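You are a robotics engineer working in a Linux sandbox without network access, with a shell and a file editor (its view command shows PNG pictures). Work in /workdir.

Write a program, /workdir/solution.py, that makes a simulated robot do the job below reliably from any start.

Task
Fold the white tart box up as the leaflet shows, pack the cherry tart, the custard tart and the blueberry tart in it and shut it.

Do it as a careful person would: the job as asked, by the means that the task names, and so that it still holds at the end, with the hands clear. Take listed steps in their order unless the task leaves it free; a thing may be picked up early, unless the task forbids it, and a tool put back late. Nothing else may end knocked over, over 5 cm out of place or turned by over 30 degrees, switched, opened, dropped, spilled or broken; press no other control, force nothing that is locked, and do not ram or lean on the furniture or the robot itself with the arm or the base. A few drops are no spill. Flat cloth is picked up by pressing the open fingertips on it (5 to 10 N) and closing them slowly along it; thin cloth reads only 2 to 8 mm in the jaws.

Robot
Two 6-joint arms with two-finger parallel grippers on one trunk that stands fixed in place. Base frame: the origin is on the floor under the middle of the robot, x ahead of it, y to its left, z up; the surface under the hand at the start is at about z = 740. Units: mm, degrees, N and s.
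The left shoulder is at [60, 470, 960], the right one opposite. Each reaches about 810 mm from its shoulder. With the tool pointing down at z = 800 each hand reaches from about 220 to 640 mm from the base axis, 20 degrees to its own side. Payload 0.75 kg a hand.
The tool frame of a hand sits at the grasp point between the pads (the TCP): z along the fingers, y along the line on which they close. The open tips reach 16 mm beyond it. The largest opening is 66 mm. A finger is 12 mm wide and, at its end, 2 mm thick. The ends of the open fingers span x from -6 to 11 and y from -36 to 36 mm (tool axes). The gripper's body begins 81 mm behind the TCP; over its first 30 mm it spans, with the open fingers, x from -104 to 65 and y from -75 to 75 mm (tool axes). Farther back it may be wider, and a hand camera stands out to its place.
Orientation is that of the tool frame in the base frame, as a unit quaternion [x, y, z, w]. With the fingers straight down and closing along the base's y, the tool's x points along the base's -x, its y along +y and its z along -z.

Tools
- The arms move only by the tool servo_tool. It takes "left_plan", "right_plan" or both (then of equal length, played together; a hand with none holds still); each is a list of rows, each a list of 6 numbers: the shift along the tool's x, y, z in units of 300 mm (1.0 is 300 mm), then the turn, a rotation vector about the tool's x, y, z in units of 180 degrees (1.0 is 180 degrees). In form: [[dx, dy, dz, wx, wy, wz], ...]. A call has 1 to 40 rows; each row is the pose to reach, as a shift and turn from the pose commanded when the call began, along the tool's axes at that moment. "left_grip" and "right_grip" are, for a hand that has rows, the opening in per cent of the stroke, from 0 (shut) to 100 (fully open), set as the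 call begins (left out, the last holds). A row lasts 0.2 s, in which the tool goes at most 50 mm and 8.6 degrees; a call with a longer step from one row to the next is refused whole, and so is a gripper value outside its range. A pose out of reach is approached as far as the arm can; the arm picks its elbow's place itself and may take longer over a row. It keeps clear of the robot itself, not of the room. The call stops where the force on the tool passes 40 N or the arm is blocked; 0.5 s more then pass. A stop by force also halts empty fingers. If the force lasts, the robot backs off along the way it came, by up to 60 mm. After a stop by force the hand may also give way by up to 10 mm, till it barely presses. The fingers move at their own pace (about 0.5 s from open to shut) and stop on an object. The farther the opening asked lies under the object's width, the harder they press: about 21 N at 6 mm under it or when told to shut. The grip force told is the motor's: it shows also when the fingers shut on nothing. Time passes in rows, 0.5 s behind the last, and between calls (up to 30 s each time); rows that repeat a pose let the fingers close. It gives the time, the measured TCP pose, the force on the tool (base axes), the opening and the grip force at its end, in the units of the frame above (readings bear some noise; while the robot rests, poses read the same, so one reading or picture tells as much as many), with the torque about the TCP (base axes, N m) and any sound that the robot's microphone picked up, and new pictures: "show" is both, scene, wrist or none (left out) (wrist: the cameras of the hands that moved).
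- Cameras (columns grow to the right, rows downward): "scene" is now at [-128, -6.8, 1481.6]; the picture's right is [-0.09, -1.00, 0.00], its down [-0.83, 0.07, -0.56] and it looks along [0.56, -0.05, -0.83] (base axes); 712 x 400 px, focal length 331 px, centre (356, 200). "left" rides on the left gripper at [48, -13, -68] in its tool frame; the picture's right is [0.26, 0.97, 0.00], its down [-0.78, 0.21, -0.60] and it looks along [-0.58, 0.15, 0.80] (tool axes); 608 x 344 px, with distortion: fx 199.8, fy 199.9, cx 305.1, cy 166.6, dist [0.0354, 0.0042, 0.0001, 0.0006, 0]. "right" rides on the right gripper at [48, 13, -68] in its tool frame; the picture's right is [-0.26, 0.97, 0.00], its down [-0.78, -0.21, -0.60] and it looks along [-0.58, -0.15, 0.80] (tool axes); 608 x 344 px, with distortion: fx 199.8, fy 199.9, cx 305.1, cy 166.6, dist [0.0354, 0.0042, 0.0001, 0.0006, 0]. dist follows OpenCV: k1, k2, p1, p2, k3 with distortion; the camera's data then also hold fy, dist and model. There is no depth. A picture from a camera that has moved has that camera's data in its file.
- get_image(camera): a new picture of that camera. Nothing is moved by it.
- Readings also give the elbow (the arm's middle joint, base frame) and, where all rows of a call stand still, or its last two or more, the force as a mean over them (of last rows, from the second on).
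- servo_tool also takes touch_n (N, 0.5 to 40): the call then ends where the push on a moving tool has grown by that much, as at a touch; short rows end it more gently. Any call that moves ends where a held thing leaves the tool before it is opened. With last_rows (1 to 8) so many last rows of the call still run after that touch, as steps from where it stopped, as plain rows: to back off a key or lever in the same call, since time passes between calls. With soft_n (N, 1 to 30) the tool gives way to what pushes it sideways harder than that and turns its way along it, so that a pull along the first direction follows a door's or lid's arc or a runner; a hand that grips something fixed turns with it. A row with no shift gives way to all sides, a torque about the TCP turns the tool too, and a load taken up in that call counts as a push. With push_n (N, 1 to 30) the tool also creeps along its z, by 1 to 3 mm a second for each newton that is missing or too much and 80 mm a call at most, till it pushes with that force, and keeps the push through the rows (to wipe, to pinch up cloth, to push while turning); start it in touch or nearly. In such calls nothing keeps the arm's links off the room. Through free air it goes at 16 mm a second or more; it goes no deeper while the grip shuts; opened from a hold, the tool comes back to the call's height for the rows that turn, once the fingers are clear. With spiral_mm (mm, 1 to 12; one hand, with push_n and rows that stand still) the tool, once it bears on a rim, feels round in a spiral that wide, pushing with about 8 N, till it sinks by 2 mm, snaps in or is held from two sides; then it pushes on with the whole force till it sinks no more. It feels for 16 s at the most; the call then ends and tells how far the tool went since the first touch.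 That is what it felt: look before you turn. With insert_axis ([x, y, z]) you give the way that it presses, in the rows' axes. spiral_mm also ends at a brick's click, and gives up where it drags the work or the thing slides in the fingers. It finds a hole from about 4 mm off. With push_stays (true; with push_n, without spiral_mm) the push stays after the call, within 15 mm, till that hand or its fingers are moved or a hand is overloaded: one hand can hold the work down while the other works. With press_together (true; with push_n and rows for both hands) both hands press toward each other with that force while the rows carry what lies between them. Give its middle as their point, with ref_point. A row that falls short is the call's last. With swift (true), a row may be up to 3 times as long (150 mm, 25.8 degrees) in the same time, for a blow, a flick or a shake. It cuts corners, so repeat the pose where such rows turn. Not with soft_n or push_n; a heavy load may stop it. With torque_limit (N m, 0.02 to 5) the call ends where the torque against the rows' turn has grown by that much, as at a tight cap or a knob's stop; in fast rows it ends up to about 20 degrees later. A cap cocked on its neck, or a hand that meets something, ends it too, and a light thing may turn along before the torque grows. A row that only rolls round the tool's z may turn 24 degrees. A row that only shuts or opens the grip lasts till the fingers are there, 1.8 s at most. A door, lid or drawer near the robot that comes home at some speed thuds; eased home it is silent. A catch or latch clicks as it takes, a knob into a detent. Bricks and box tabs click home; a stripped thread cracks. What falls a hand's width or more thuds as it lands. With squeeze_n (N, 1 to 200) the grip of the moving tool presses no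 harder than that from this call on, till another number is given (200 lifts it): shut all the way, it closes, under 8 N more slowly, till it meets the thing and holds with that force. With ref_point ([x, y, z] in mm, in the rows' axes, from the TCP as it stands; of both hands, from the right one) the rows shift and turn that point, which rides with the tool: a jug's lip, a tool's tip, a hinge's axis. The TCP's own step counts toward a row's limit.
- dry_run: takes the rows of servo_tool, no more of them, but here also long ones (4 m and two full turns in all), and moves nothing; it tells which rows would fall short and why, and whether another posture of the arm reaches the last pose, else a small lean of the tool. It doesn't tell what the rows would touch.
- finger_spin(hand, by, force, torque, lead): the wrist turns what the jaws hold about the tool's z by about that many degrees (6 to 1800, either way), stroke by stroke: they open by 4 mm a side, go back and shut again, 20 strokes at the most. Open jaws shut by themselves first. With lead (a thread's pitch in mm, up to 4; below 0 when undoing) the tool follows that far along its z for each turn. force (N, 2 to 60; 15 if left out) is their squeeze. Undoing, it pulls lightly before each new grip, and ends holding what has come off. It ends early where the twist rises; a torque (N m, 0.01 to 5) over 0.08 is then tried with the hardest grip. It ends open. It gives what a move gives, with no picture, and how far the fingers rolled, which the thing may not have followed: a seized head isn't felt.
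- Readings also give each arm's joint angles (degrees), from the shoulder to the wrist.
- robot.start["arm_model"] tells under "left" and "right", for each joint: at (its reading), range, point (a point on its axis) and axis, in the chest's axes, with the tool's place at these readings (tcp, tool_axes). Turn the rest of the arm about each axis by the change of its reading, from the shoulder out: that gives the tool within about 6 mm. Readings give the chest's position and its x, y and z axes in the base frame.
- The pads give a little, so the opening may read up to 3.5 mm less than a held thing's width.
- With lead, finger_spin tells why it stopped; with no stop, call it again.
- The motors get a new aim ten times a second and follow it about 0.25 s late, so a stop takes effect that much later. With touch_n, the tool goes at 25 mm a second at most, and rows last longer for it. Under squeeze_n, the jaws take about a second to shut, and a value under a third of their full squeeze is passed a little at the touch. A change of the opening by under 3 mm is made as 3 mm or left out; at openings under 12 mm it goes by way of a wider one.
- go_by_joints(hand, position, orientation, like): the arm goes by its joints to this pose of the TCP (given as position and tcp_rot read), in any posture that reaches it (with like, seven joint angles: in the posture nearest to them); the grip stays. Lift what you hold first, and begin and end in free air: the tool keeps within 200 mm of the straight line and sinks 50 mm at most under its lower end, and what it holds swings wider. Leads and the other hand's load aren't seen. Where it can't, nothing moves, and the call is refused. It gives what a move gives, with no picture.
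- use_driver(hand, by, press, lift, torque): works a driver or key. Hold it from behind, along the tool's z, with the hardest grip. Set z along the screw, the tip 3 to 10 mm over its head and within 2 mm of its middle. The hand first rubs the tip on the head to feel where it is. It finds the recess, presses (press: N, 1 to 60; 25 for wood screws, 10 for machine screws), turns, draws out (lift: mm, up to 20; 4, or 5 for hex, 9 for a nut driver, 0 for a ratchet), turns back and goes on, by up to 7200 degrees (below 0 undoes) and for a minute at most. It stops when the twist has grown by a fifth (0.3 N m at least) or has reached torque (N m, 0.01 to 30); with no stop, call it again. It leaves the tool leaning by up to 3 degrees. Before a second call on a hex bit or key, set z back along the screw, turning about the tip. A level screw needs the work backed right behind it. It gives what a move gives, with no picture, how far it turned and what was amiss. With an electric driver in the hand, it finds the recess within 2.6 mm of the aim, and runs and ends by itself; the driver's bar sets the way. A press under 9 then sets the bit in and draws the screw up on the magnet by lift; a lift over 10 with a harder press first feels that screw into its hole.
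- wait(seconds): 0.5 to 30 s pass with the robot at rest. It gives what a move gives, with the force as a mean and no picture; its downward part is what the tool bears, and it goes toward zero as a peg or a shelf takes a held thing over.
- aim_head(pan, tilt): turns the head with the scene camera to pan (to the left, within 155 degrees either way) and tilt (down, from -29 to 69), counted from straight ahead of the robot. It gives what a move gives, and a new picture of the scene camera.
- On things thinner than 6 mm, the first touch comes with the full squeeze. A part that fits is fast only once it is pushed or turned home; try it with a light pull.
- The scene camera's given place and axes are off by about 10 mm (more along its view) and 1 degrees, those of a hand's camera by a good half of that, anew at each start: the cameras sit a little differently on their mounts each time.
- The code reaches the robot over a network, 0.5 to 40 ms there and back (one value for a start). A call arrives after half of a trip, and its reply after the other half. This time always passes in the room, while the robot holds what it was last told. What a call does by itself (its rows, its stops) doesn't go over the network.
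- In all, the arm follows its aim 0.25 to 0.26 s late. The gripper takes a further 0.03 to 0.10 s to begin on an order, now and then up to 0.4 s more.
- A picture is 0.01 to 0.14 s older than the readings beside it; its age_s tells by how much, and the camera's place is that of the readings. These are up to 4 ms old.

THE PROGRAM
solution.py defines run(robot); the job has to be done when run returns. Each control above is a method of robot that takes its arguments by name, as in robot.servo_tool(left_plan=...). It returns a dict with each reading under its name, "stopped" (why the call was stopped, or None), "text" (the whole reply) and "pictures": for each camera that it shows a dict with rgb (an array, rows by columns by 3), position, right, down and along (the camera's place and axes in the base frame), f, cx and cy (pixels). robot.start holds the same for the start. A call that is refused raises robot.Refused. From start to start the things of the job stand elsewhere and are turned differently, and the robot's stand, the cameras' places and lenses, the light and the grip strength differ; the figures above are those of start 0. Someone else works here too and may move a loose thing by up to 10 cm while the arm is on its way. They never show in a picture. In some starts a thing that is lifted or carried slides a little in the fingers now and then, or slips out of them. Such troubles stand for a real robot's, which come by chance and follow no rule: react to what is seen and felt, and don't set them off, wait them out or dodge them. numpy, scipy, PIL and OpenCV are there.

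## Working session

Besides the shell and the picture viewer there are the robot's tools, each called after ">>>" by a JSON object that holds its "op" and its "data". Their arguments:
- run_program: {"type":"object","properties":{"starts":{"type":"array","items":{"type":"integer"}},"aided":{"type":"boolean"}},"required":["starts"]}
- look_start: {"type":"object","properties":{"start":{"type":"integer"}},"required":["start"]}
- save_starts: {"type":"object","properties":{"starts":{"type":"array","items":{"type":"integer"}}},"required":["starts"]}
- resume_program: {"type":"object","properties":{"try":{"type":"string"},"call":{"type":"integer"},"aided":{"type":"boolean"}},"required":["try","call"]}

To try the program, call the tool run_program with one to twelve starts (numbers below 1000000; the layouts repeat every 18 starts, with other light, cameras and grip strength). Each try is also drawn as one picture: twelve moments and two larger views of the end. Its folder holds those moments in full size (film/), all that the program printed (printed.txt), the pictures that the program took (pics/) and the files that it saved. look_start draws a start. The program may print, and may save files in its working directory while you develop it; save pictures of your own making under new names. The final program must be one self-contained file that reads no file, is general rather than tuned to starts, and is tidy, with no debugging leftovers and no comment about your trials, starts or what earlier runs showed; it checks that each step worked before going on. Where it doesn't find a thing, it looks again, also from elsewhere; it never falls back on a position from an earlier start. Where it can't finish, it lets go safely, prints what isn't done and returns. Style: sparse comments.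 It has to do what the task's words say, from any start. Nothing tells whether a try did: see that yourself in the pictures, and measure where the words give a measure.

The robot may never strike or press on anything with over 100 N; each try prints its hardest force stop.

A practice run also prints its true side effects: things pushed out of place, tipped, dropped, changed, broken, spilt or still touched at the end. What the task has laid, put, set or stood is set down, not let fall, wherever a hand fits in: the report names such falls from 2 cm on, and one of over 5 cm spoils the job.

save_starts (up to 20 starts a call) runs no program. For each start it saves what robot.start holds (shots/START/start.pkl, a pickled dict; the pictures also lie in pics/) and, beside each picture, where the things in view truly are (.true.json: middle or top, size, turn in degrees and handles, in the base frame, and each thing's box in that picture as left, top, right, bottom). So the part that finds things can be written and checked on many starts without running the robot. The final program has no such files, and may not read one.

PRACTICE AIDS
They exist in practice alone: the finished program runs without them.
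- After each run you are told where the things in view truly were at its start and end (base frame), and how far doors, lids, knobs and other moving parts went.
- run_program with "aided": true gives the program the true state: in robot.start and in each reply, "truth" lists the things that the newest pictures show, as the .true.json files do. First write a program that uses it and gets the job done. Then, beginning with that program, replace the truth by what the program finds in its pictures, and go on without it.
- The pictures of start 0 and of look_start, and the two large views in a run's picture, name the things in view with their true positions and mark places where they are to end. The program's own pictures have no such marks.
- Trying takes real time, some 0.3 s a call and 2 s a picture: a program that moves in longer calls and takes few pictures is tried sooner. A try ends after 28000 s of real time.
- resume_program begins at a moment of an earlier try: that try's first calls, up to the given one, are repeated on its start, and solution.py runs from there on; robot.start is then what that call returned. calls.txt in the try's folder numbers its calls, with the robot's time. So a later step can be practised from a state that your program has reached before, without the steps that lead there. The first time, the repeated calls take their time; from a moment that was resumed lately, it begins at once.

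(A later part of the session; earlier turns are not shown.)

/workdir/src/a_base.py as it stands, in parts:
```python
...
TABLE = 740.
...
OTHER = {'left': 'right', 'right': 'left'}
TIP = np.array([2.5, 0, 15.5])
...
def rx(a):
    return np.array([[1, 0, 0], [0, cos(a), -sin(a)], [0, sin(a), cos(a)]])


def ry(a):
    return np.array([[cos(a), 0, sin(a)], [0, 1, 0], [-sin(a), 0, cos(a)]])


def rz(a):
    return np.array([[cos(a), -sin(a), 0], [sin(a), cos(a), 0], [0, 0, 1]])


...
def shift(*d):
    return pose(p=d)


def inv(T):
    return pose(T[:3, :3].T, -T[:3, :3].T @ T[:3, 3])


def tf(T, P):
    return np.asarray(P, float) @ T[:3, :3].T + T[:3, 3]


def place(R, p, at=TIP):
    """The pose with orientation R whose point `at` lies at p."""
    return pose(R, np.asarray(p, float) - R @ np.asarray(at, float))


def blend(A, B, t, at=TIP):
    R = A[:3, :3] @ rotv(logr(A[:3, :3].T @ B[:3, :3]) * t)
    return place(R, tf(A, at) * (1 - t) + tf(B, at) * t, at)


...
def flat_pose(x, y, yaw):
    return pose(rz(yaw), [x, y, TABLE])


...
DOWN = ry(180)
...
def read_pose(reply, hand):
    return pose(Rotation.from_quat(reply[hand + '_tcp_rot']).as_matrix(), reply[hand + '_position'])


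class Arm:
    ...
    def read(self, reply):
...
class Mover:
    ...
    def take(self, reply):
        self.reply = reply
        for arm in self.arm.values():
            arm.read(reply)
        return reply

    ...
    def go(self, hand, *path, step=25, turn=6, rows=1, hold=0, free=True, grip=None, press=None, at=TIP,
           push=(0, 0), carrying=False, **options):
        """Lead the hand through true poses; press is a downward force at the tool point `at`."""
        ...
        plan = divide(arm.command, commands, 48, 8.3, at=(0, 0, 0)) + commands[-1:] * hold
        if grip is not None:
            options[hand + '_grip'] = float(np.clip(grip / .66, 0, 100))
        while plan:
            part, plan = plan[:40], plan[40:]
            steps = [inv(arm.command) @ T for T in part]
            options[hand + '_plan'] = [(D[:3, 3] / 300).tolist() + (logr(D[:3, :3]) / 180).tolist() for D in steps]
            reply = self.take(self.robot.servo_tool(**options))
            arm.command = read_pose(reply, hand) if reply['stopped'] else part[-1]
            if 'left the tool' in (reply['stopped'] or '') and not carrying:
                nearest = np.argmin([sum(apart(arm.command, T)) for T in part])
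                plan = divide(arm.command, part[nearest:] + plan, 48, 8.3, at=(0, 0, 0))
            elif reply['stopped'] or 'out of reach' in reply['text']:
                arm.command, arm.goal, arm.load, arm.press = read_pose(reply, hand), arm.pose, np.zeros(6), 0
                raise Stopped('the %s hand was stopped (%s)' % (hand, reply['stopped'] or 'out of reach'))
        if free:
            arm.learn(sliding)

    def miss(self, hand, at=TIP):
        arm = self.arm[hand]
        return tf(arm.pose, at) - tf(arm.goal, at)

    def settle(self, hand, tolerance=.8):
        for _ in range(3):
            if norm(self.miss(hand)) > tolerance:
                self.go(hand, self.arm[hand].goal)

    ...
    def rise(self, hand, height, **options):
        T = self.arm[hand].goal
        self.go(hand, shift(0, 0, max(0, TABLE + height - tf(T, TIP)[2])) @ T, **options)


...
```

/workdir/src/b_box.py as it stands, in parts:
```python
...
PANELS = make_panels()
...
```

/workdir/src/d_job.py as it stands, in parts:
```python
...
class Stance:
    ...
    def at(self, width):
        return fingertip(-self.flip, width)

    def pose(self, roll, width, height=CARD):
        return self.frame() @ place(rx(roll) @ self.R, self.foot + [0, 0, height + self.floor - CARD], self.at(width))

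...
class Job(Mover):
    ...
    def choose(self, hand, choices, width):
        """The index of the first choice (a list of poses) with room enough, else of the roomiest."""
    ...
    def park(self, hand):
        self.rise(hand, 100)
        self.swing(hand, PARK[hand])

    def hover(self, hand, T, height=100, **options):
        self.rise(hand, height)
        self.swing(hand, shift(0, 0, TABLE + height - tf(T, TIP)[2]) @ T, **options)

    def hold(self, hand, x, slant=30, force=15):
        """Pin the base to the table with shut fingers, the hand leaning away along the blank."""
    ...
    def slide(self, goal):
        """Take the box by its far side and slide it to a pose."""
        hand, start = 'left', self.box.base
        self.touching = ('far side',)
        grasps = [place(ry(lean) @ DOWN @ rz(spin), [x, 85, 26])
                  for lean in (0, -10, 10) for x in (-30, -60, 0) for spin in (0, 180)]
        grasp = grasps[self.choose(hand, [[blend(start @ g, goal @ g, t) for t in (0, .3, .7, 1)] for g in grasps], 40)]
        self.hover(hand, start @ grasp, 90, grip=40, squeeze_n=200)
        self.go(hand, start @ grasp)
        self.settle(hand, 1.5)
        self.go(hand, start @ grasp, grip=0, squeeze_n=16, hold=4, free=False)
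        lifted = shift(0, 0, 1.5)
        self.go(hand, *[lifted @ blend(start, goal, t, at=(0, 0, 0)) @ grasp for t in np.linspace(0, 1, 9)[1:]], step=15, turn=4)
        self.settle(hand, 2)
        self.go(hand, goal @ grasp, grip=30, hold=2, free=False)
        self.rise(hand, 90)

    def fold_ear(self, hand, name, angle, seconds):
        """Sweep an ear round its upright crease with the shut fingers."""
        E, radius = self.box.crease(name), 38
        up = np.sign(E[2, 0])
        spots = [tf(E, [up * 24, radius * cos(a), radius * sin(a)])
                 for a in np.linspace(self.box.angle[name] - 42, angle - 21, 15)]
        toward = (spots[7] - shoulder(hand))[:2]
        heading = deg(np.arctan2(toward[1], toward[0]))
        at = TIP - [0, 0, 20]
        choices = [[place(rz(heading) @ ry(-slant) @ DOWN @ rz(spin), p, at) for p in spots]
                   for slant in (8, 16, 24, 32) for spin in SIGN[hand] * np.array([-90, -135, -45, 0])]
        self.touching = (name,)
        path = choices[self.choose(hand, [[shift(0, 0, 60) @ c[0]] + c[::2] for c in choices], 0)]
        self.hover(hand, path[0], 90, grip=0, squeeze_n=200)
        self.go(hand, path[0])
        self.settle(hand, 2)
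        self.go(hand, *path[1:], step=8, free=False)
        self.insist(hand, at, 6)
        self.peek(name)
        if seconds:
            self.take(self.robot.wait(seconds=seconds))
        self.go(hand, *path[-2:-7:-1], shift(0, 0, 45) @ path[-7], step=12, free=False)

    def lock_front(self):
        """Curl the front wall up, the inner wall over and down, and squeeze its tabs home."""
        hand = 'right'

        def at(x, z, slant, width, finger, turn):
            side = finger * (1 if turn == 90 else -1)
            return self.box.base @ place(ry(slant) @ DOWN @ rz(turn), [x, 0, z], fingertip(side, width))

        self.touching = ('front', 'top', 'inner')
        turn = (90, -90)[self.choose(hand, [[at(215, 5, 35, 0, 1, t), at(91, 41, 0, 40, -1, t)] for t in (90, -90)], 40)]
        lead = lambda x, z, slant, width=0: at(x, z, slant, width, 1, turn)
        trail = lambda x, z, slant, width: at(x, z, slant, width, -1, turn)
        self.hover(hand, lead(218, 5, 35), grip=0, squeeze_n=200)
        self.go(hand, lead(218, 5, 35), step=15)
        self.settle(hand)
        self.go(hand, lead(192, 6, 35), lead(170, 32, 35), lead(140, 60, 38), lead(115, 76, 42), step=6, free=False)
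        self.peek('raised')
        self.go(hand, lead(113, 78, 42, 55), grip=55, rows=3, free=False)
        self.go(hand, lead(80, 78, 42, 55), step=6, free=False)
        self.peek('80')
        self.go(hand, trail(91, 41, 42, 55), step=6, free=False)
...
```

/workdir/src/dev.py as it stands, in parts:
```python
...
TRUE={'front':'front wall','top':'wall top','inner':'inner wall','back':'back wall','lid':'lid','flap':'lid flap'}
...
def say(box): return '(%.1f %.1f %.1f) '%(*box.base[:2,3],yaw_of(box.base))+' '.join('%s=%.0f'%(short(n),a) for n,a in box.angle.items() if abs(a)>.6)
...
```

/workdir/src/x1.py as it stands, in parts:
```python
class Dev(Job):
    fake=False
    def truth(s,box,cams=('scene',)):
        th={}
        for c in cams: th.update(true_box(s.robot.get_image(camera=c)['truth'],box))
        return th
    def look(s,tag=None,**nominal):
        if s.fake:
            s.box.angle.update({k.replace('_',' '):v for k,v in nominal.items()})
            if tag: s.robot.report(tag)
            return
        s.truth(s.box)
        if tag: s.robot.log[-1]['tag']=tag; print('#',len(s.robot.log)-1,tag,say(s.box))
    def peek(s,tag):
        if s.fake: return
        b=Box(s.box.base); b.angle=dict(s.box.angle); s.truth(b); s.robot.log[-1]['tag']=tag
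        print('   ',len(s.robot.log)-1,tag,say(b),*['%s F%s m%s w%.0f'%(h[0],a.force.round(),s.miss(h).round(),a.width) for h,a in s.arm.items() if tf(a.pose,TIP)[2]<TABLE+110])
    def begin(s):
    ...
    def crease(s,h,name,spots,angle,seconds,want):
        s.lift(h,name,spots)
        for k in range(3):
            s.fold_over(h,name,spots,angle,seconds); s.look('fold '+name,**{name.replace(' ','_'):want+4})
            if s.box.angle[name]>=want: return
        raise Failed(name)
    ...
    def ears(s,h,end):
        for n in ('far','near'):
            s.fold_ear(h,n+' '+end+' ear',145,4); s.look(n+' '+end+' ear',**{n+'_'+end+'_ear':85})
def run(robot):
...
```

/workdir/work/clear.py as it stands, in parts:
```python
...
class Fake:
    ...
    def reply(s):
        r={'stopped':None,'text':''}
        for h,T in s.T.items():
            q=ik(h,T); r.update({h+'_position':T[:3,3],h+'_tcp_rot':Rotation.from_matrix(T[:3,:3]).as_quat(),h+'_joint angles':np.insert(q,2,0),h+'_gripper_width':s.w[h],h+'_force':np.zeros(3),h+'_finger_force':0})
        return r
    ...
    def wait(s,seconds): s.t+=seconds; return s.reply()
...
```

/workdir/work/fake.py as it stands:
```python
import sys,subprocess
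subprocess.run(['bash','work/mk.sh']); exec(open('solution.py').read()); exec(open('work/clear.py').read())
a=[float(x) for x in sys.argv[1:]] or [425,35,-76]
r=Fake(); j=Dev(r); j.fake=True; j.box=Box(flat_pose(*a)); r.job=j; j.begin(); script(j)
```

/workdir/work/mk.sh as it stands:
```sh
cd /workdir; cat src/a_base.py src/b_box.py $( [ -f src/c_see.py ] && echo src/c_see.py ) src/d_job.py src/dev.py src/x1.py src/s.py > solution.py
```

View /workdir/work/a.png

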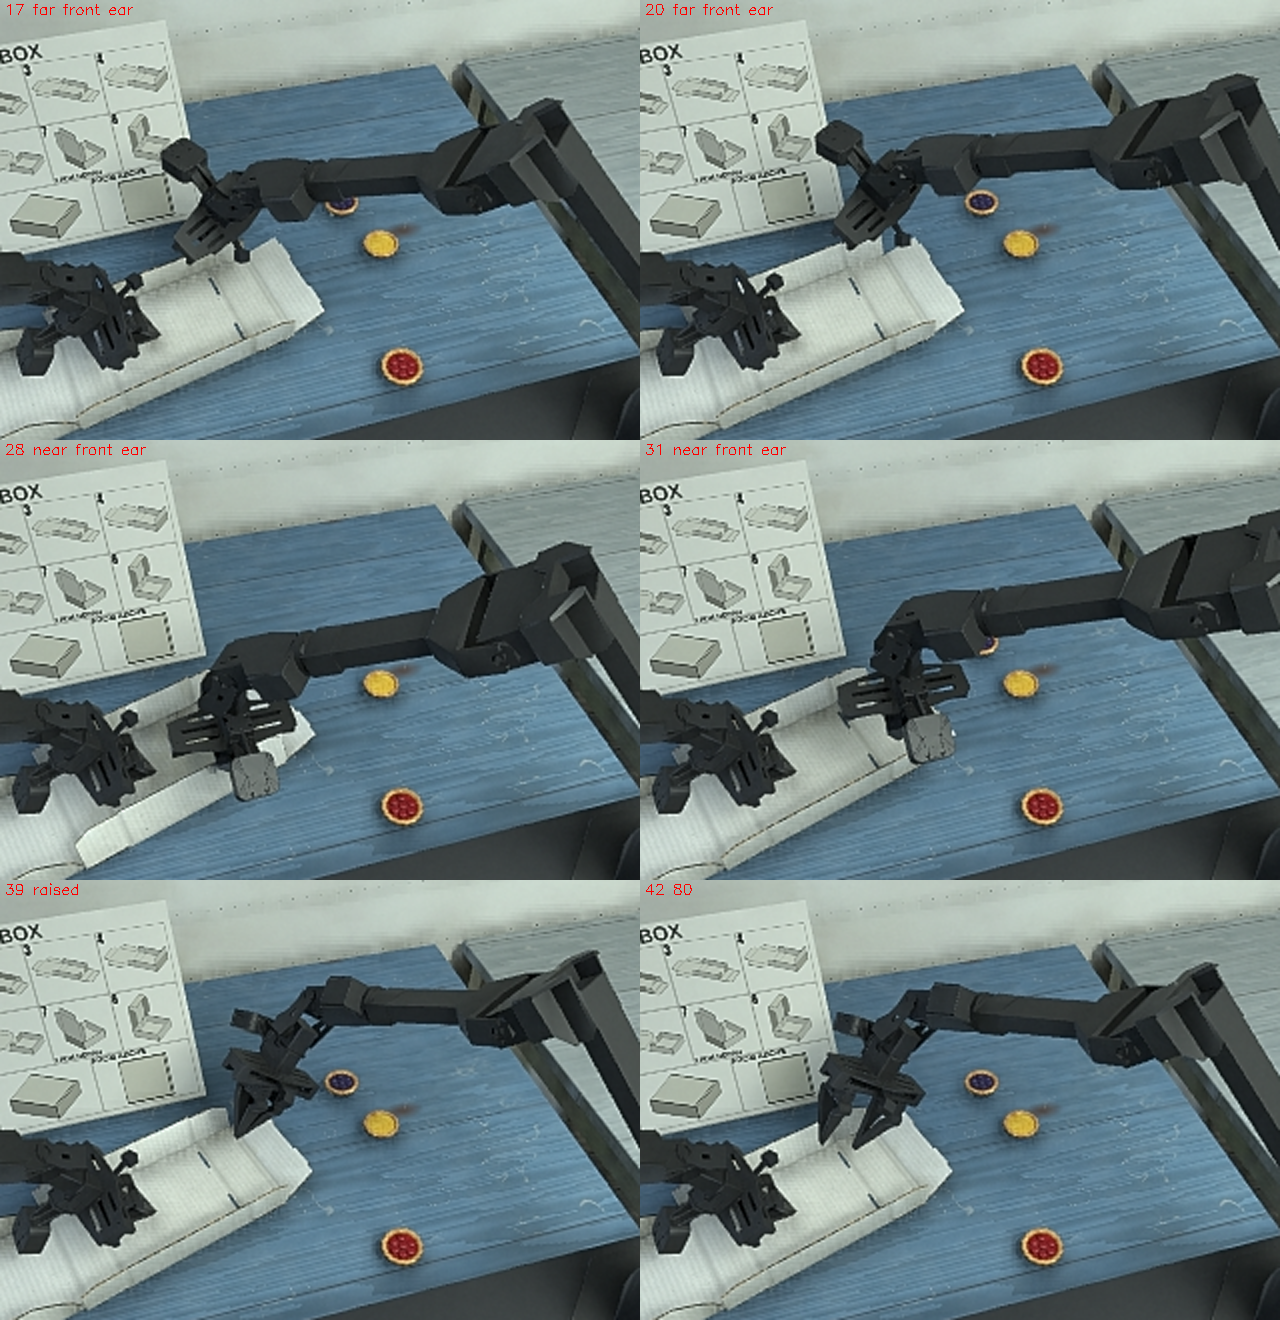

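```bash
cd /workdir; python3 - <<'E'
s=open('src/d_job.py').read()
old=s[s.index("    def fold_ear(self"):s.index("    def lock_front(self)")]
new='''    def fold_ear(self, hand, name, angle, seconds):
        """Take an ear by its faces and twist it round its upright crease."""
        box, side = self.box, PANELS[name][0]
        E, now = box.crease(name), box.angle[name]
        up = np.sign(E[2, 0])
        upright = box.crease(side) @ pose(rx(87)) @ inv(PANELS[side][1]) @ PANELS[name][1]
        grasps = [place(rz(-up * slant) @ ry(-90 * up) @ rz(spin), [up * 4, 33 - slant / 4, 0])
                  for slant in (10, 20, 0, 30, -10, -20) for spin in (90, -90)]

        def held(grasp, a):
            return blend(E, upright, min(1, abs(a - now) / 30)) @ pose(rx(a)) @ grasp

        self.touching = (name, side)
        grasp = grasps[self.choose(hand, [[shift(0, 0, 55) @ held(g, now)] +
                                          [held(g, a) for a in np.linspace(now, angle, 7)] for g in grasps], 20)]
        self.hover(hand, held(grasp, now), 90, grip=36, squeeze_n=200)
        self.go(hand, held(grasp, now), step=15)
        self.settle(hand, 1.5)
        self.go(hand, held(grasp, now), grip=0, squeeze_n=18, hold=4, free=False)
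        self.peek('gripped')
        self.go(hand, *[held(grasp, a) for a in np.linspace(now, angle, 20)[1:]], free=False)
        self.peek(name)
        self.take(self.robot.wait(seconds=seconds))
        self.go(hand, *[held(grasp, a) for a in np.linspace(angle, 88, 8)[1:]], free=False)
        self.go(hand, held(grasp, 88), grip=24, hold=2, free=False)
        self.rise(hand, 90)

'''
s=s.replace(old,new)
s=s.replace('''        grasps = [place(ry(lean) @ DOWN @ rz(spin), [x, 85, 26])
                  for lean in (0, -10, 10) for x in (-30, -60, 0) for spin in (0, 180)]''','''        grasps = [place(ry(lean) @ DOWN @ rz(spin), [x, 85, 26])
                  for lean in (0, -10, 10, -20, -30) for x in (-30, -60, 0) for spin in (0, 180)]''')
open('src/d_job.py','w').write(s)
s=open('src/x1.py').read()
s=s.replace("145,4); s.look","145,8); s.look")
open('src/x1.py','w').write(s)
E
cat > src/s.py <<'E'
def script(s):
    if s.fake: s.box.angle.update({'near side':81,'far side':84,'near wing':93,'far wing':95,'flap':60,'inner':18})
    s.park('right')
    G=flat_pose(395,-25,-76); s.slide(G)
    if s.fake: s.box.base=G
    s.look('slid')
    s.hold('left',-50); s.look('held')
    s.ears('right','front')
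    s.lock_front(); s.look('locked')
E
python3 work/fake.py
```

```text
slid                   t= 12 joint 9 l J2 | box 11 l finger+1/far back ear
held                   t= 21 
far front ear          t= 49 joint 6 r J2 | hands 25 cam
near front ear         t= 78 hands 26 lump
locked                 t=107 box 9 r finger+1/far front ear
```

>>> {"op": "resume_program", "data": {"try": "037_start8", "call": 336, "aided": true}}

```text
start 8: the program ran to its end; ended at 578 s after 83 calls; force stops 0; side effects: tart box is still touched; tart box inner is still touched; picture: runs/039_start8/film.png
truly, at the start (base frame, mm): white tart box middle [397.0, 5.0, 741.0], turned -4.0 degrees; cherry tart middle [278.0, -252.0, 751.0], turned 103.0 degrees; white tart box inside top [397.0, 6.0, 743.0], turned -4.0 degrees; custard tart middle [487.0, -296.0, 751.0], turned 114.0 degrees; blueberry tart middle [589.0, -265.0, 751.0], turned 117.0 degrees; white tart box left side middle [286.0, 12.0, 741.0], turned to -0.0 degrees (shut 90.0, open 0.0); white tart box left back ear middle [294.0, 127.0, 741.0], turned to 0.0 degrees (shut 90.0, open 0.0); white tart box left front ear middle [279.0, -103.0, 741.0], turned to -0.0 degrees (shut 90.0, open 0.0); white tart box back wall middle [404.0, 120.0, 741.0], turned to -0.0 degrees (shut 90.0, open 0.0); white tart box inner wall middle [385.0, -170.0, 741.0], turned to -0.0 degrees (shut 90.0, open 0.0); white tart box front wall middle [389.0, -111.0, 741.0], turned to -0.0 degrees (shut 90.0, open 0.0); white tart box wall top middle [387.0, -141.0, 741.0], turned to -0.0 degrees (shut 90.0, open 0.0); white tart box left lid wing middle [312.0, 240.0, 741.0], turned to 0.0 degrees (shut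 90.0, open 0.0); white tart box right side middle [507.0, -3.0, 741.0], turned to -0.0 degrees (shut 90.0, open 0.0); white tart box lid middle [411.0, 230.0, 741.0], turned to 0.0 degrees (shut 90.0, open 0.0); white tart box right back ear middle [514.0, 112.0, 741.0], turned to 0.0 degrees (shut 90.0, open 0.0)
truly, at the end (base frame, mm): white tart box middle [396.0, -24.0, 743.0], turned 13.0 degrees; cherry tart middle [278.0, -252.0, 751.0], turned 103.0 degrees; white tart box inside top [396.0, -22.0, 744.0], turned 13.0 degrees; custard tart middle [487.0, -296.0, 751.0], turned 114.0 degrees; blueberry tart middle [589.0, -265.0, 751.0], turned 117.0 degrees; white tart box inner wall middle [423.0, -139.0, 823.0], turned to 23.8 degrees (shut 90.0, open 0.0); white tart box back wall middle [370.0, 89.0, 741.0], turned to 0.9 degrees (shut 90.0, open 0.0); white tart box wall top middle [423.0, -136.0, 794.0], turned to 1.0 degrees (shut 90.0, open 0.0); white tart box front wall middle [419.0, -123.0, 768.0], turned to 61.6 degrees (shut 90.0, open 0.0); white tart box right front ear middle [473.0, -96.0, 774.0], turned to 85.1 degrees (shut 90.0, open 0.0); white tart box left back ear middle [284.0, 69.0, 767.0], turned to 0.1 degrees (shut 90.0, open 0.0); white tart box left side middle [310.0, -43.0, 769.0], turned to 81.0 degrees (shut 90.0, open 0.0); white tart box left front ear middle [359.0, -123.0, 775.0], turned to 84.9 degrees (shut 90.0, open 0.0); white tart box right back ear middle [457.0, 109.0, 767.0], turned to -4.3 degrees (shut 90.0, open 0.0); white tart box right side middle [481.0, -4.0, 769.0], turned to 83.5 degrees (shut 90.0, open 0.0); white tart box lid middle [345.0, 197.0, 741.0], turned to -0.0 degrees (shut 90.0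, open 0.0)
truly, parts that move: white tart box left side turns from 90 (shut) to 0 (open) degrees: -0 at the start, -0 to 84.6 on the way, 81 at the end; white tart box left back ear turns from 90 (shut) to 0 (open) degrees: 0 at the start, 0 to 0.1 on the way, 0.1 at the end; white tart box left front ear turns from 90 (shut) to 0 (open) degrees: -0 at the start, -0.7 to 143.6 on the way, 84.9 at the end; white tart box back wall turns from 90 (shut) to 0 (open) degrees: -0 at the start, -0 to 0.9 on the way, 0.9 at the end; white tart box inner wall turns from 90 (shut) to 0 (open) degrees: -0 at the start, -0 to 48.1 on the way, 23.8 at the end; white tart box front wall turns from 90 (shut) to 0 (open) degrees: -0 at the start, -0 to 85.3 on the way, 61.6 at the end; white tart box wall top turns from 90 (shut) to 0 (open) degrees: -0 at the start, -4.9 to 10.8 on the way, 1 at the end; white tart box left lid wing turns from 90 (shut) to 0 (open) degrees: 0 at the start, 0 to 93.4 on the way, 93.3 at the end
.] m[-1.  1. -3.] w0 r F[ 1.  1. -1.] m[-0. -0.  0.] w2
    45 near front ear (393.2 -27.7 -76.9) top=1 inn=18 fla=59 ns=81 nw=93 nfe=144 fs=85 fw=95 ffe=85 fbe=-4 l F[ 0. -1. 15.] m[-1.  0. -3.] w0 r F[-0.  4. -6.] m[-2.  4.  3.] w3
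# 50 near front ear (393.2 -27.9 -76.8) top=1 inn=18 fla=59 ns=82 nw=93 nfe=85 fs=85 fw=95 ffe=85 fbe=-4
    58 raised (394.0 -27.3 -76.5) fro=47 top=11 inn=48 fla=59 ns=82 nw=93 nfe=85 fs=85 fw=95 ffe=85 fbe=-4 l F[-1.  1. 18.] m[-1.  0. -3.] w0 r F[ 1. -2. -2.] m[ 5. -6.  1.] w0
    61 80 (394.0 -27.3 -76.5) fro=85 top=5 inn=34 fla=59 ns=82 nw=93 nfe=89 fs=84 fw=95 ffe=89 fbe=-4 l F[-0.  1. 18.] m[-1.  0. -3.] w0 r F[-2. -4.  2.] m[ 2. -2. -2.] w55
    63 trail (394.2 -27.1 -76.4) fro=42 top=-1 inn=26 fla=59 ns=82 nw=93 nfe=85 fs=84 fw=95 ffe=85 fbe=-4 l F[-1.  1. 18.] m[-1.  0. -3.] w0 r F[0. 0. 1.] m[-0.  1. -0.] w55
    65 20 (394.2 -27.1 -76.4) fro=42 top=-1 inn=26 fla=59 ns=82 nw=93 nfe=85 fs=84 fw=95 ffe=85 fbe=-4 l F[-2.  1. 18.] m[-1.  0. -3.] w0 r F[ 1. -1. -1.] m[-1.  1.  1.] w48
    67 0 (394.2 -27.1 -76.4) fro=50 top=1 inn=26 fla=59 ns=82 nw=93 nfe=85 fs=84 fw=95 ffe=85 fbe=-4 l F[-0.  1. 17.] m[-1.  0. -3.] w0 r F[-2. -2.  1.] m[-2. -1. -2.] w42
    69 down (394.2 -27.1 -76.4) fro=53 top=2 inn=27 fla=59 ns=82 nw=93 nfe=85 fs=84 fw=95 ffe=85 fbe=-4 l F[-1.  1. 17.] m[-1.  0. -3.] w0 r F[-2. -2.  2.] m[ 1. -3. -2.] w32
    71 w24 (394.2 -27.1 -76.4) fro=56 top=2 inn=27 fla=59 ns=82 nw=93 nfe=85 fs=84 fw=95 ffe=85 fbe=-4 l F[ 0.  1. 18.] m[-1.  0. -3.] w0 r F[-2. -3.  1.] m[ 2. -4. -2.] w25
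  NOTE 72 stopped in row 3 (right hand): the held thing left the tool
    74 w17 (394.2 -27.3 -76.5) fro=67 top=2 inn=26 fla=59 ns=82 nw=93 nfe=85 fs=84 fw=95 ffe=86 fbe=-4 l F[-3.  2.  2.] m[-1.  0. -2.] w0 r F[-1. -1. -2.] m[ 1. -1. -1.] w15
  NOTE 75 stopped in row 3 (right hand): the held thing left the tool
    77 w12 (395.8 -27.1 -76.3) fro=72 top=2 inn=25 fla=59 ns=81 nw=93 nfe=86 fs=84 fw=95 ffe=86 fbe=-4 l F[-0.  2.  2.] m[-0.  0. -2.] w0 r F[-1. -3. -1.] m[ 3. -1.  2.] w12
    79 shut (398.0 -31.0 -77.0) fro=85 top=-5 inn=17 fla=59 ns=81 nw=93 nfe=89 fs=84 fw=95 ffe=89 fbe=-4 l F[-1.  1.  2.] m[-0.  0. -2.] w0 r F[-2. -2.  0.] m[2. 2. 4.] w3
    81 open (396.4 -23.9 -76.8) fro=60 inn=23 bac=1 fla=59 ns=81 nw=93 nfe=85 fs=84 fw=95 ffe=85 fbe=-4 l F[-0.  1.  0.] m[ 0.  0. -1.] w0 r F[ 3.  4. -2.] m[5. 3. 9.] w20
# 83 locked (396.4 -23.9 -76.8) fro=62 top=1 inn=24 bac=1 fla=59 ns=81 nw=93 nfe=85 fs=84 fw=95 ffe=85 fbe=-4
```

```bash
cd /workdir; grep -n "ear" runs/039_start8/printed.txt | cut -c1-200 | head; python3 - <<'E'
s=open('src/d_job.py').read()
s=s.replace("side = finger * (1 if turn == 90 else -1)","side = finger * (-1 if turn == 90 else 1)")
open('src/d_job.py','w').write(s)
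s=open('src/a_base.py').read()
s=s.replace('''            arm.command = read_pose(reply, hand) if reply['stopped'] else part[-1]
''','''            arm.command = read_pose(reply, hand) if reply['stopped'] else part[-1]
            if reply['stopped']:
                other = self.arm[OTHER[hand]]
                other.command = read_pose(reply, other.hand)
                if other.press:
                    self.go(other.hand, other.goal)
''')
open('src/a_base.py','w').write(s)
E
python3 - <<'E'
import pickle
L=pickle.load(open('/workdir/runs/039_start8/log.pkl','rb'))
print(L[72]['text'])
E
cat > src/s.py <<'E'
def script(s):
    a=s.arm['left']; s.go('left',a.goal,press=15,rows=3)
    s.lock_front(); s.look('locked')
E
bash work/mk.sh
```

```text
5:    31 far front ear (393.0 -26.8 -77.0) top=1 inn=18 fla=59 ns=81 nw=93 fs=86 fw=95 ffe=143 fbe=-4 l F[-1.  2. 17.] m[-1.  1. -3.] w0 r F[-4. -5. -0.] m[-2. -3. -5.] w2
6:# 36 far front ear (393.4 -26.8 -76.8) top=1 inn=18 fla=59 ns=81 nw=93 fs=85 fw=95 ffe=85 fbe=-4
8:    45 near front ear (393.2 -27.7 -76.9) top=1 inn=18 fla=59 ns=81 nw=93 nfe=144 fs=85 fw=95 ffe=85 fbe=-4 l F[ 0. -1. 15.] m[-1.  0. -3.] w0 r F[-0.  4. -6.] m[-2.  4.  3.] w3
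9:# 50 near front ear (393.2 -27.9 -76.8) top=1 inn=18 fla=59 ns=82 nw=93 nfe=85 fs=85 fw=95 ffe=85 fbe=-4
clock: 570.0
left_position: [384.4, 36.9, 760.6]
left_tcp_rot: [0.778, -0.568, 0.209, 0.17]
left_force: [-1.7, 2.0, 6.6]
left_wrist_torque: [-0.03, -0.03, 0.03]
left_gripper_width: 0.0
left_finger_force: 24.0
left_joint angles: [48.2, 40.6, 0.0, 95.9, 42.9, 20.3, 118.2]
left_elbow: [219.9, 291.0, 1149.0]
right_position: [418.3, -121.1, 774.8]
right_tcp_rot: [-0.127, 0.992, -0.008, 0.019]
right_force: [-1.7, -0.4, -0.2]
right_wrist_torque: [0.15, -0.11, 0.06]
right_gripper_width: 15.6
right_finger_force: 2.2
right_joint angles: [45.1, 42.5, 0.0, 81.3, -2.6, 55.1, 31.9]
right_elbow: [233.7, -295.0, 1140.9]
right joints allow a turn about the tool's z of: [140.0, -200.0]
chest position: [-0.1, 0.0, 959.9]
chest axes: [[1.0, 0.0, 0.0001], [0.0, 1.0, 0.0], [-0.0001, 0.0, 1.0]]
head pan, tilt: [-15.0, 47.4]
stopped in row 3 (right hand): the held thing left the tool; the commanded pose is now the measured one
```

>>> {"op": "resume_program", "data": {"try": "039_start8", "call": 386, "aided": true}}

```text
start 8: the program ran to its end; ended at 579 s after 37 calls; force stops 0; side effects: tart box is still touched; picture: runs/040_start8/film.png
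truly, at the start (base frame, mm): white tart box middle [397.0, 5.0, 741.0], turned -4.0 degrees; cherry tart middle [278.0, -252.0, 751.0], turned 103.0 degrees; white tart box inside top [397.0, 6.0, 743.0], turned -4.0 degrees; custard tart middle [487.0, -296.0, 751.0], turned 114.0 degrees; blueberry tart middle [589.0, -265.0, 751.0], turned 117.0 degrees; white tart box left side middle [286.0, 12.0, 741.0], turned to -0.0 degrees (shut 90.0, open 0.0); white tart box left back ear middle [294.0, 127.0, 741.0], turned to 0.0 degrees (shut 90.0, open 0.0); white tart box left front ear middle [279.0, -103.0, 741.0], turned to -0.0 degrees (shut 90.0, open 0.0); white tart box back wall middle [404.0, 120.0, 741.0], turned to -0.0 degrees (shut 90.0, open 0.0); white tart box inner wall middle [385.0, -170.0, 741.0], turned to -0.0 degrees (shut 90.0, open 0.0); white tart box front wall middle [389.0, -111.0, 741.0], turned to -0.0 degrees (shut 90.0, open 0.0); white tart box wall top middle [387.0, -141.0, 741.0], turned to -0.0 degrees (shut 90.0, open 0.0); white tart box left lid wing middle [312.0, 240.0, 741.0], turned to 0.0 degrees (shut 90.0, open 0.0); white tart box right side middle [507.0, -3.0, 741.0], turned to -0.0 degrees (shut 90.0, open 0.0); white tart box lid middle [411.0, 230.0, 741.0], turned to 0.0 degrees (shut 90.0, open 0.0); white tart box right back ear middle [514.0, 112.0, 741.0], turned to 0.0 degrees (shut 90.0, open 0.0)
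truly, at the end (base frame, mm): white tart box middle [392.0, -29.0, 741.0], turned 12.0 degrees; cherry tart middle [278.0, -252.0, 751.0], turned 103.0 degrees; white tart box inside top [391.0, -27.0, 743.0], turned 12.0 degrees; custard tart middle [487.0, -296.0, 751.0], turned 114.0 degrees; blueberry tart middle [589.0, -265.0, 751.0], turned 117.0 degrees; white tart box back wall middle [367.0, 84.0, 742.0], turned to 0.1 degrees (shut 90.0, open 0.0); white tart box inner wall middle [415.0, -133.0, 807.0], turned to 72.7 degrees (shut 90.0, open 0.0); white tart box wall top middle [418.0, -150.0, 786.0], turned to 12.0 degrees (shut 90.0, open 0.0); white tart box front wall middle [414.0, -132.0, 762.0], turned to 51.3 degrees (shut 90.0, open 0.0); white tart box right front ear middle [466.0, -103.0, 771.0], turned to 85.1 degrees (shut 90.0, open 0.0); white tart box left back ear middle [281.0, 65.0, 768.0], turned to 0.1 degrees (shut 90.0, open 0.0); white tart box right back ear middle [453.0, 103.0, 768.0], turned to -4.3 degrees (shut 90.0, open 0.0); white tart box left side middle [306.0, -48.0, 768.0], turned to 82.0 degrees (shut 90.0, open 0.0); white tart box left front ear middle [353.0, -128.0, 772.0], turned to 84.9 degrees (shut 90.0, open 0.0); white tart box right side middle [476.0, -10.0, 768.0], turned to 84.8 degrees (shut 90.0, open 0.0); white tart box lid middle [343.0, 192.0, 742.0], turned to -0.1 degrees (shut 90.0, open 0.0)
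truly, parts that move: white tart box left side turns from 90 (shut) to 0 (open) degrees: -0 at the start, -0 to 86.6 on the way, 82 at the end; white tart box left back ear turns from 90 (shut) to 0 (open) degrees: 0 at the start, 0 to 0.1 on the way, 0.1 at the end; white tart box left front ear turns from 90 (shut) to 0 (open) degrees: -0 at the start, -0.7 to 143.6 on the way, 84.9 at the end; white tart box back wall turns from 90 (shut) to 0 (open) degrees: -0 at the start, -0 to 0.1 on the way, 0.1 at the end; white tart box inner wall turns from 90 (shut) to 0 (open) degrees: -0 at the start, -0 to 125.9 on the way, 72.7 at the end; white tart box front wall turns from 90 (shut) to 0 (open) degrees: -0 at the start, -0 to 91.1 on the way, 51.3 at the end; white tart box wall top turns from 90 (shut) to 0 (open) degrees: -0 at the start, -0 to 28.2 on the way, 12 at the end; white tart box left lid wing turns from 90 (shut) to 0 (open) degrees: 0 at the start, 0 to 93.4 on the way, 93.3 at the end
# 3 begin (393.2 -28.1 -76.8) top=1 inn=18 ns=82 nw=93 nfe=85 fs=85 ffe=85 fbe=-4
    12 raised (393.4 -27.5 -76.7) fro=50 top=10 inn=43 ns=82 nw=93 nfe=85 fs=85 ffe=85 fbe=-4 l F[ 1. -2. 25.] m[ 0.  0. -0.] w0 r F[ 1. -2. -2.] m[ 6. -6. -0.] w0
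    15 80 (393.4 -27.3 -76.7) fro=82 top=7 inn=36 ns=82 nw=93 nfe=88 fs=84 ffe=88 fbe=-4 l F[ 1. -2. 23.] m[ 0.  0. -0.] w0 r F[-2. -4.  2.] m[ 5. -3.  1.] w55
    17 trail (393.4 -27.3 -76.7) fro=91 top=11 inn=44 ns=81 nw=93 nfe=94 fs=84 ffe=96 fbe=-4 l F[ 1. -1. 24.] m[ 0.  0. -0.] w0 r F[-2. -5.  2.] m[ 8. -7.  2.] w55
    19 20 (393.3 -27.3 -76.5) fro=91 top=16 inn=73 ns=81 nw=93 nfe=96 fs=84 ffe=98 fbe=-4 l F[ 1. -2. 23.] m[ 0.  0. -0.] w0 r F[-2. -4.  4.] m[ 7. -3.  3.] w48
    21 0 (393.3 -27.3 -76.5) fro=91 top=14 inn=100 ns=82 nw=93 nfe=92 fs=84 ffe=92 fbe=-4 l F[ 2. -3. 23.] m[ 0.  0. -0.] w0 r F[-2. -4.  6.] m[5. 2. 6.] w42
    23 down (393.3 -27.3 -76.5) fro=91 top=18 inn=109 ns=83 nw=93 nfe=91 fs=84 ffe=91 fbe=-4 l F[ 3. -4. 20.] m[ 0.  1. -1.] w0 r F[-4. -4. 21.] m[ 5.  5. 20.] w33
    25 w24 (393.3 -27.3 -76.5) fro=90 top=19 inn=113 ns=84 nw=93 nfe=90 fs=84 ffe=90 fbe=-4 l F[-1. -0. 24.] m[ 0.  0. -0.] w0 r F[ 2.  2. 12.] m[ 4.  7. 18.] w31
    27 w17 (393.3 -27.3 -76.5) fro=90 top=21 inn=118 ns=84 nw=93 nfe=90 fs=85 ffe=90 fbe=-4 l F[ 2. -3. 24.] m[ 0.  0. -0.] w0 r F[ 1.  3. 10.] m[ 4.  8. 17.] w26
    29 w12 (393.3 -27.3 -76.5) fro=90 top=24 inn=120 ns=85 nw=93 nfe=90 fs=85 ffe=90 fbe=-4 l F[ 1. -2. 24.] m[ 0.  0. -0.] w0 r F[1. 2. 8.] m[ 4.  9. 17.] w23
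    31 shut (393.3 -27.3 -76.5) fro=90 top=26 inn=125 ns=86 nw=93 nfe=90 fs=86 ffe=90 fbe=-4 l F[ 1. -2. 23.] m[ 0.  0. -0.] w0 r F[2. 3. 8.] m[ 4.  9. 16.] w19
    33 open (393.3 -27.3 -76.5) fro=90 top=28 inn=126 ns=87 nw=93 nfe=90 fs=87 ffe=90 fbe=-4 l F[ 0. -1. 22.] m[ 0.  1. -0.] w0 r F[-3. -0.  5.] m[1. 8. 7.] w22
  NOTE 34 stopped in row 3 (right hand): the held thing left the tool
# 37 locked (391.8 -28.9 -77.5) fro=51 top=12 inn=73 ns=82 nw=93 nfe=85 fs=85 ffe=85 fbe=-4
```

```bash
cd /workdir; for r in 010 011 012 013 014 015 016 017; do echo == $r; grep -h -i -E "top|inn" runs/${r}_start8/printed.txt | cut -c1-200 | head -24; done | head -90
```

```text
== 010
== 011
== 012
== 013
  NOTE ['stops so far: 1', 'stopped in row 4 (right hand): the arm was blocked; the commanded pose is now the measured one']
STOPPED stopped in row 4 (right hand): the arm was blocked; the commanded pose is now the measured one
  NOTE ['stops so far: 1']
  NOTE ['stops so far: 1']
  NOTE ['stops so far: 1']
  NOTE ['stops so far: 1']
  NOTE ['stops so far: 1']
== 014
== 015
STOPPED None
STOPPED None
STOPPED None
STOPPED None
STOPPED None
STOPPED None
STOPPED None
STOPPED None
== 016
  NOTE ['stops so far: 1, the hardest at 40 N', 'stopped in row 2 (left hand): the force on the tool passed its limit at 40 N (the readings are from after the stop); the commanded pose is now the meas
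STOPPED stopped in row 2 (left hand): the force on the tool passed its limit at 40 N (the readings are from after the stop); the commanded pose is now the measured one
  NOTE ['stops so far: 1, the hardest at 40 N']
  NOTE ['stops so far: 1, the hardest at 40 N']
  NOTE ['stops so far: 1, the hardest at 40 N']
  NOTE ['stops so far: 1, the hardest at 40 N']
  NOTE ['stops so far: 1, the hardest at 40 N']
  NOTE ['stops so far: 1, the hardest at 40 N']
  NOTE ['stops so far: 1, the hardest at 40 N']
  NOTE ['stops so far: 1, the hardest at 40 N']
  NOTE ['stops so far: 1, the hardest at 40 N']
  NOTE ['stops so far: 1, the hardest at 40 N']
  NOTE ['stops so far: 1, the hardest at 40 N']
  NOTE ['stops so far: 1, the hardest at 40 N']
  NOTE ['stops so far: 1, the hardest at 40 N']
  NOTE ['stops so far: 1, the hardest at 40 N']
  NOTE ['stops so far: 1, the hardest at 40 N']
  NOTE ['stops so far: 1, the hardest at 40 N']
  NOTE ['stops so far: 1, the hardest at 40 N']
  NOTE ['stops so far: 1, the hardest at 40 N']
  NOTE ['stops so far: 1, the hardest at 40 N']
  NOTE ['stops so far: 1, the hardest at 40 N']
  NOTE ['stops so far: 1, the hardest at 40 N']
  NOTE ['stops so far: 1, the hardest at 40 N']
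== 017
inner [-21.1 -76.4   0.4] [ -21.3 -142.4   -2.5] phi -2.54 [ 2.2 -3.7 23.3] [0.08, -0.5, -0.08] 66.0 0.0
inner [-21.1 -76.5   0.3] [ -21.3 -142.4   -2.1] phi -2.14 [-2.2  3.4 25.1] [0.07, -0.92, -0.01] 66.0 0.1
```

```bash
cd /workdir; python3 - <<'E'
import pickle,glob
exec(open('src/a_base.py').read()); exec(open('src/b_box.py').read()); exec(open('src/dev.py').read())
for f in sorted(glob.glob('runs/01*/log.pkl')):
    L=pickle.load(open(f,'rb')); last=None; out=[]
    for i,r in enumerate(L):
        if r.get('truth'):
            th={t['name']:t for t in r['truth']}
            a=tuple(round(th['white tart box '+TRUE[n]]['now'],1) if 'white tart box '+TRUE[n] in th else None for n in ('front','top','inner'))
            if a!=last and any(x and abs(x)>1 for x in a): out.append((i,a))
            last=a
    print(f,out[:40])
E
```

```text
runs/010_start8/log.pkl []
runs/011_start8/log.pkl []
runs/012_start8/log.pkl [(24, (1.3, 0.0, 0.0)), (25, (2.1, 0.5, 0.3)), (26, (3.0, 1.5, 1.1)), (27, (3.7, 2.1, 1.7)), (28, (0.2, 1.1, 1.3)), (34, (0.2, 1.1, 1.2)), (42, (2.6, 1.2, 1.2)), (43, (2.7, 1.2, 1.2)), (44, (2.8, 1.2, 1.2)), (45, (3.2, 1.2, 1.2)), (46, (4.6, 2.0, 1.6)), (47, (5.2, 2.3, 1.9)), (48, (6.0, 2.8, 2.3)), (49, (7.0, 3.3, 2.7)), (50, (8.2, 3.9, 3.3)), (65, (1.3, 0.7, 0.7)), (66, (2.6, 0.8, 0.7)), (67, (3.2, 1.9, 1.5)), (68, (4.0, 3.3, 2.8))]
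runs/013_start8/log.pkl [(22, (1.5, 0.5, 0.3)), (23, (0.6, 1.3, 1.4)), (33, (6.8, 3.8, 3.2)), (34, (27.2, 8.1, 7.0)), (35, (13.3, 2.9, 2.7)), (36, (39.3, 7.3, 6.3)), (37, (16.1, 1.4, 1.4)), (38, (57.8, 5.6, 4.6)), (39, (25.7, 1.4, 1.4)), (40, (18.0, 11.5, 14.5)), (41, (7.2, 13.0, 17.2)), (42, (56.9, -7.0, -10.9)), (43, (15.4, 12.1, 12.2)), (44, (20.0, 10.0, 8.9)), (45, (11.4, 12.0, 14.4)), (46, (31.7, 3.7, 4.4)), (47, (11.3, 12.1, 14.8)), (48, (22.3, 7.8, 9.3)), (49, (11.0, 12.1, 15.0))]
runs/014_start8/log.pkl [(21, (0.7, 1.3, 1.3)), (25, (6.5, 3.5, 3.0)), (26, (14.9, 7.7, 6.7)), (27, (0.8, 1.3, 1.3)), (28, (7.1, 3.9, 3.4)), (29, (27.6, 7.8, 6.7)), (30, (10.0, 1.3, 1.4)), (31, (11.7, 1.3, 1.4)), (32, (41.4, 7.2, 6.2)), (33, (17.0, 1.3, 1.4)), (35, (56.8, 5.8, 4.8)), (36, (25.0, 1.4, 1.4)), (39, (18.0, -0.6, -0.3)), (40, (51.9, 5.7, 5.0)), (41, (78.3, 2.2, 1.4)), (42, (36.7, 1.4, 1.4)), (43, (37.3, 1.4, 1.4)), (44, (99.7, 1.4, 1.4)), (45, (48.5, 1.4, 1.4)), (47, (114.5, 1.4, 1.4)), (48, (57.4, 1.3, 1.3))]
runs/015_start8/log.pkl []
runs/016_start8/log.pkl []
runs/017_start8/log.pkl []
runs/018_start8/log.pkl []
runs/019_start8/log.pkl []
```

```bash
cd /workdir; python3 - <<'E'
s=open('src/d_job.py').read()
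old=s[s.index("        self.hover(hand, lead(218, 5, 35)"):]
new='''        self.hover(hand, lead(216, 3.5, 45), grip=0, squeeze_n=200)
        self.go(hand, lead(216, 3.5, 45), step=15)
        self.settle(hand)
        self.go(hand, lead(191, 3.5, 45), step=6, free=False)
        self.peek('under')
        self.go(hand, lead(187, 17, 45), lead(182, 30, 45), lead(171, 47, 45), step=6, free=False)
        self.peek('47')
        self.go(hand, lead(150, 65, 45), lead(120, 75, 45), lead(108, 75, 45), step=6, free=False)
        self.peek('raised')
        self.go(hand, lead(108, 75, 45, 28), grip=28, rows=2, free=False)
        for x, z in ((86, 72), (76, 70), (70, 64), (67, 55)):
            self.go(hand, lead(x, z, 45, 28), step=5, free=False)
            self.peek('%d' % x)
        self.go(hand, trail(87, 35, 22, 34), grip=34, turn=4, free=False)
        self.peek('20')
        self.go(hand, trail(88, 32, 0, 36), grip=36, turn=4, free=False)
        self.peek('0')
        self.go(hand, trail(89, 16, 0, 32), grip=32, step=5, free=False)
        self.peek('down')
        for width in (24, 17, 12):
            self.go(hand, trail(90, 16, 0, width), grip=width, rows=3, free=False, squeeze_n=20)
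            self.peek('w%d' % width)
        self.go(hand, trail(91, 16, 0, 9), grip=0, rows=3, hold=3, free=False, squeeze_n=200)
        self.peek('shut')
        self.go(hand, trail(95, 18, 0, 20), grip=20, rows=3, free=False)
        self.peek('open')
        self.go(hand, trail(95, 90, 0, 20), free=False)
'''
s=s.replace(old,new)
s=s.replace("[at(215, 5, 35, 0, 1, t), at(91, 41, 0, 40, -1, t)]","[at(215, 4, 45, 0, 1, t), at(91, 41, 0, 40, -1, t)]")
open('src/d_job.py','w').write(s)
s=open('src/x1.py').read()
s=s.replace('''        print('   ',len(s.robot.log)-1,tag,say(b),*['%s F%s m%s w%.0f'%(h[0],a.force.round(),s.miss(h).round(),a.width) for h,a in s.arm.items() if tf(a.pose,TIP)[2]<TABLE+110])''',
'''        R=b.base[:3,:3].T; b.angle={n:(a if abs(a-s.box.angle[n])>1.5 else 0) for n,a in b.angle.items()}
        print('   ',len(s.robot.log)-1,tag,say(b),*['%s F%s m%s w%.0f/%.0f'%(h[0],(R@a.force).round(),(R@s.miss(h)).round(),a.width,a.grip_force) for h,a in s.arm.items() if tf(a.pose,TIP)[2]<TABLE+210 and (s.all or not a.press)])''')
s=s.replace("    fake=False\n","    fake=False; all=False\n")
open('src/x1.py','w').write(s)
E
bash work/mk.sh
```

```text
(no output)
```

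>>> {"op": "resume_program", "data": {"try": "039_start8", "call": 386, "aided": true}}

```text
start 8: the program ran to its end; ended at 572 s after 31 calls; force stops 1, the hardest at 46 N; side effects: tart box is still touched; tart box inner is still touched; picture: runs/041_start8/film.png
truly, at the start (base frame, mm): white tart box middle [397.0, 5.0, 741.0], turned -4.0 degrees; cherry tart middle [278.0, -252.0, 751.0], turned 103.0 degrees; white tart box inside top [397.0, 6.0, 743.0], turned -4.0 degrees; custard tart middle [487.0, -296.0, 751.0], turned 114.0 degrees; blueberry tart middle [589.0, -265.0, 751.0], turned 117.0 degrees; white tart box left side middle [286.0, 12.0, 741.0], turned to -0.0 degrees (shut 90.0, open 0.0); white tart box left back ear middle [294.0, 127.0, 741.0], turned to 0.0 degrees (shut 90.0, open 0.0); white tart box left front ear middle [279.0, -103.0, 741.0], turned to -0.0 degrees (shut 90.0, open 0.0); white tart box back wall middle [404.0, 120.0, 741.0], turned to -0.0 degrees (shut 90.0, open 0.0); white tart box inner wall middle [385.0, -170.0, 741.0], turned to -0.0 degrees (shut 90.0, open 0.0); white tart box front wall middle [389.0, -111.0, 741.0], turned to -0.0 degrees (shut 90.0, open 0.0); white tart box wall top middle [387.0, -141.0, 741.0], turned to -0.0 degrees (shut 90.0, open 0.0); white tart box left lid wing middle [312.0, 240.0, 741.0], turned to 0.0 degrees (shut 90.0, open 0.0); white tart box right side middle [507.0, -3.0, 741.0], turned to -0.0 degrees (shut 90.0, open 0.0); white tart box lid middle [411.0, 230.0, 741.0], turned to 0.0 degrees (shut 90.0, open 0.0); white tart box right back ear middle [514.0, 112.0, 741.0], turned to 0.0 degrees (shut 90.0, open 0.0)
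truly, at the end (base frame, mm): white tart box middle [393.0, -27.0, 741.0], turned 13.0 degrees; cherry tart middle [278.0, -252.0, 751.0], turned 103.0 degrees; white tart box inside top [393.0, -25.0, 743.0], turned 13.0 degrees; custard tart middle [487.0, -296.0, 751.0], turned 114.0 degrees; blueberry tart middle [589.0, -265.0, 751.0], turned 117.0 degrees; white tart box wall top middle [413.0, -110.0, 797.0], turned to 44.2 degrees (shut 90.0, open 0.0); white tart box inner wall middle [407.0, -82.0, 796.0], turned to 51.7 degrees (shut 90.0, open 0.0); white tart box front wall middle [414.0, -113.0, 768.0], turned to 91.5 degrees (shut 90.0, open 0.0); white tart box back wall middle [367.0, 86.0, 741.0], turned to 0.0 degrees (shut 90.0, open 0.0); white tart box left back ear middle [282.0, 65.0, 768.0], turned to 0.1 degrees (shut 90.0, open 0.0); white tart box right back ear middle [453.0, 106.0, 768.0], turned to -4.3 degrees (shut 90.0, open 0.0); white tart box left side middle [309.0, -47.0, 768.0], turned to 83.0 degrees (shut 90.0, open 0.0); white tart box right side middle [478.0, -7.0, 768.0], turned to 83.9 degrees (shut 90.0, open 0.0); white tart box lid middle [341.0, 193.0, 742.0], turned to -0.0 degrees (shut 90.0, open 0.0); white tart box left lid wing middle [264.0, 178.0, 762.0], turned to 93.3 degrees (shut 90.0, open 0.0); white tart box right lid wing middle [416.0, 215.0, 762.0], turned to 94.6 degrees (shut 90.0, open 0.0)
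truly, parts that move: white tart box left side turns from 90 (shut) to 0 (open) degrees: -0 at the start, -0 to 83 on the way, 83 at the end; white tart box left back ear turns from 90 (shut) to 0 (open) degrees: 0 at the start, 0 to 0.1 on the way, 0.1 at the end; white tart box left front ear turns from 90 (shut) to 0 (open) degrees: -0 at the start, -0 to 103.3 on the way, 101.7 at the end; white tart box back wall turns from 90 (shut) to 0 (open) degrees: -0 at the start, -0 to -0 on the way, 0 at the end; white tart box inner wall turns from 90 (shut) to 0 (open) degrees: -0 at the start, -0 to 53.4 on the way, 51.7 at the end; white tart box front wall turns from 90 (shut) to 0 (open) degrees: -0 at the start, -0 to 92.2 on the way, 91.5 at the end; white tart box wall top turns from 90 (shut) to 0 (open) degrees: -0 at the start, -0 to 44.2 on the way, 44.2 at the end; white tart box left lid wing turns from 90 (shut) to 0 (open) degrees: 0 at the start, 0 to 93.3 on the way, 93.3 at the end
# 3 begin (393.2 -28.1 -76.8) top=1 inn=18 ns=82 nw=93 nfe=85 fs=85 ffe=85 fbe=-4
    12 under (393.1 -27.9 -76.9)  r F[ 2. -0. -1.] m[ 3.  1. -0.] w0/25
    14 47 (393.0 -27.9 -77.0) fro=15 top=8 inn=29 r F[ 1.  3. -4.] m[ 5.  1. -4.] w0/24
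    16 raised (393.0 -27.9 -77.0) fro=63 top=7 inn=28 r F[ 3. -2.  1.] m[ 6.  1. -1.] w0/24
    19 86 (393.0 -27.7 -77.0) fro=83 top=5 inn=25 nfe=88 ffe=88 r F[ 4. -2.  1.] m[ 6.  3. -0.] w28/0
    21 76 (393.0 -27.7 -77.0) fro=91 top=7 inn=26 nfe=91 ffe=91 r F[ 3. -3.  4.] m[6. 3. 0.] w28/0
    23 70 (393.0 -27.5 -76.9) fro=92 top=13 inn=34 nfe=101 ffe=106 r F[ 5. -6.  7.] m[6. 4. 4.] w28/1
    25 67 (393.0 -27.5 -76.9) fro=92 top=40 inn=38 nfe=103 ffe=110 r F[ 3. -4.  8.] m[3. 4. 6.] w28/2
    27 20 (393.0 -27.4 -76.9) fro=92 top=44 inn=45 nfe=103 ffe=111 r F[ 9. -8. 19.] m[ 7.  7. 10.] w34/0
    29 0 (393.3 -27.0 -76.7) fro=92 top=43 inn=53 nfe=102 ffe=108 r F[ 14. -17.  30.] m[ 8. 10. 24.] w34/0
  NOTE 30 stopped in row 3 (right hand): the force on the tool passed its limit at 46 N 
FAILED the right hand was stopped (stopped in row 3 (right hand): the force on the tool passed its limit at 46 N (the readings are from after the stop); the commanded pose is now the measured one)
```

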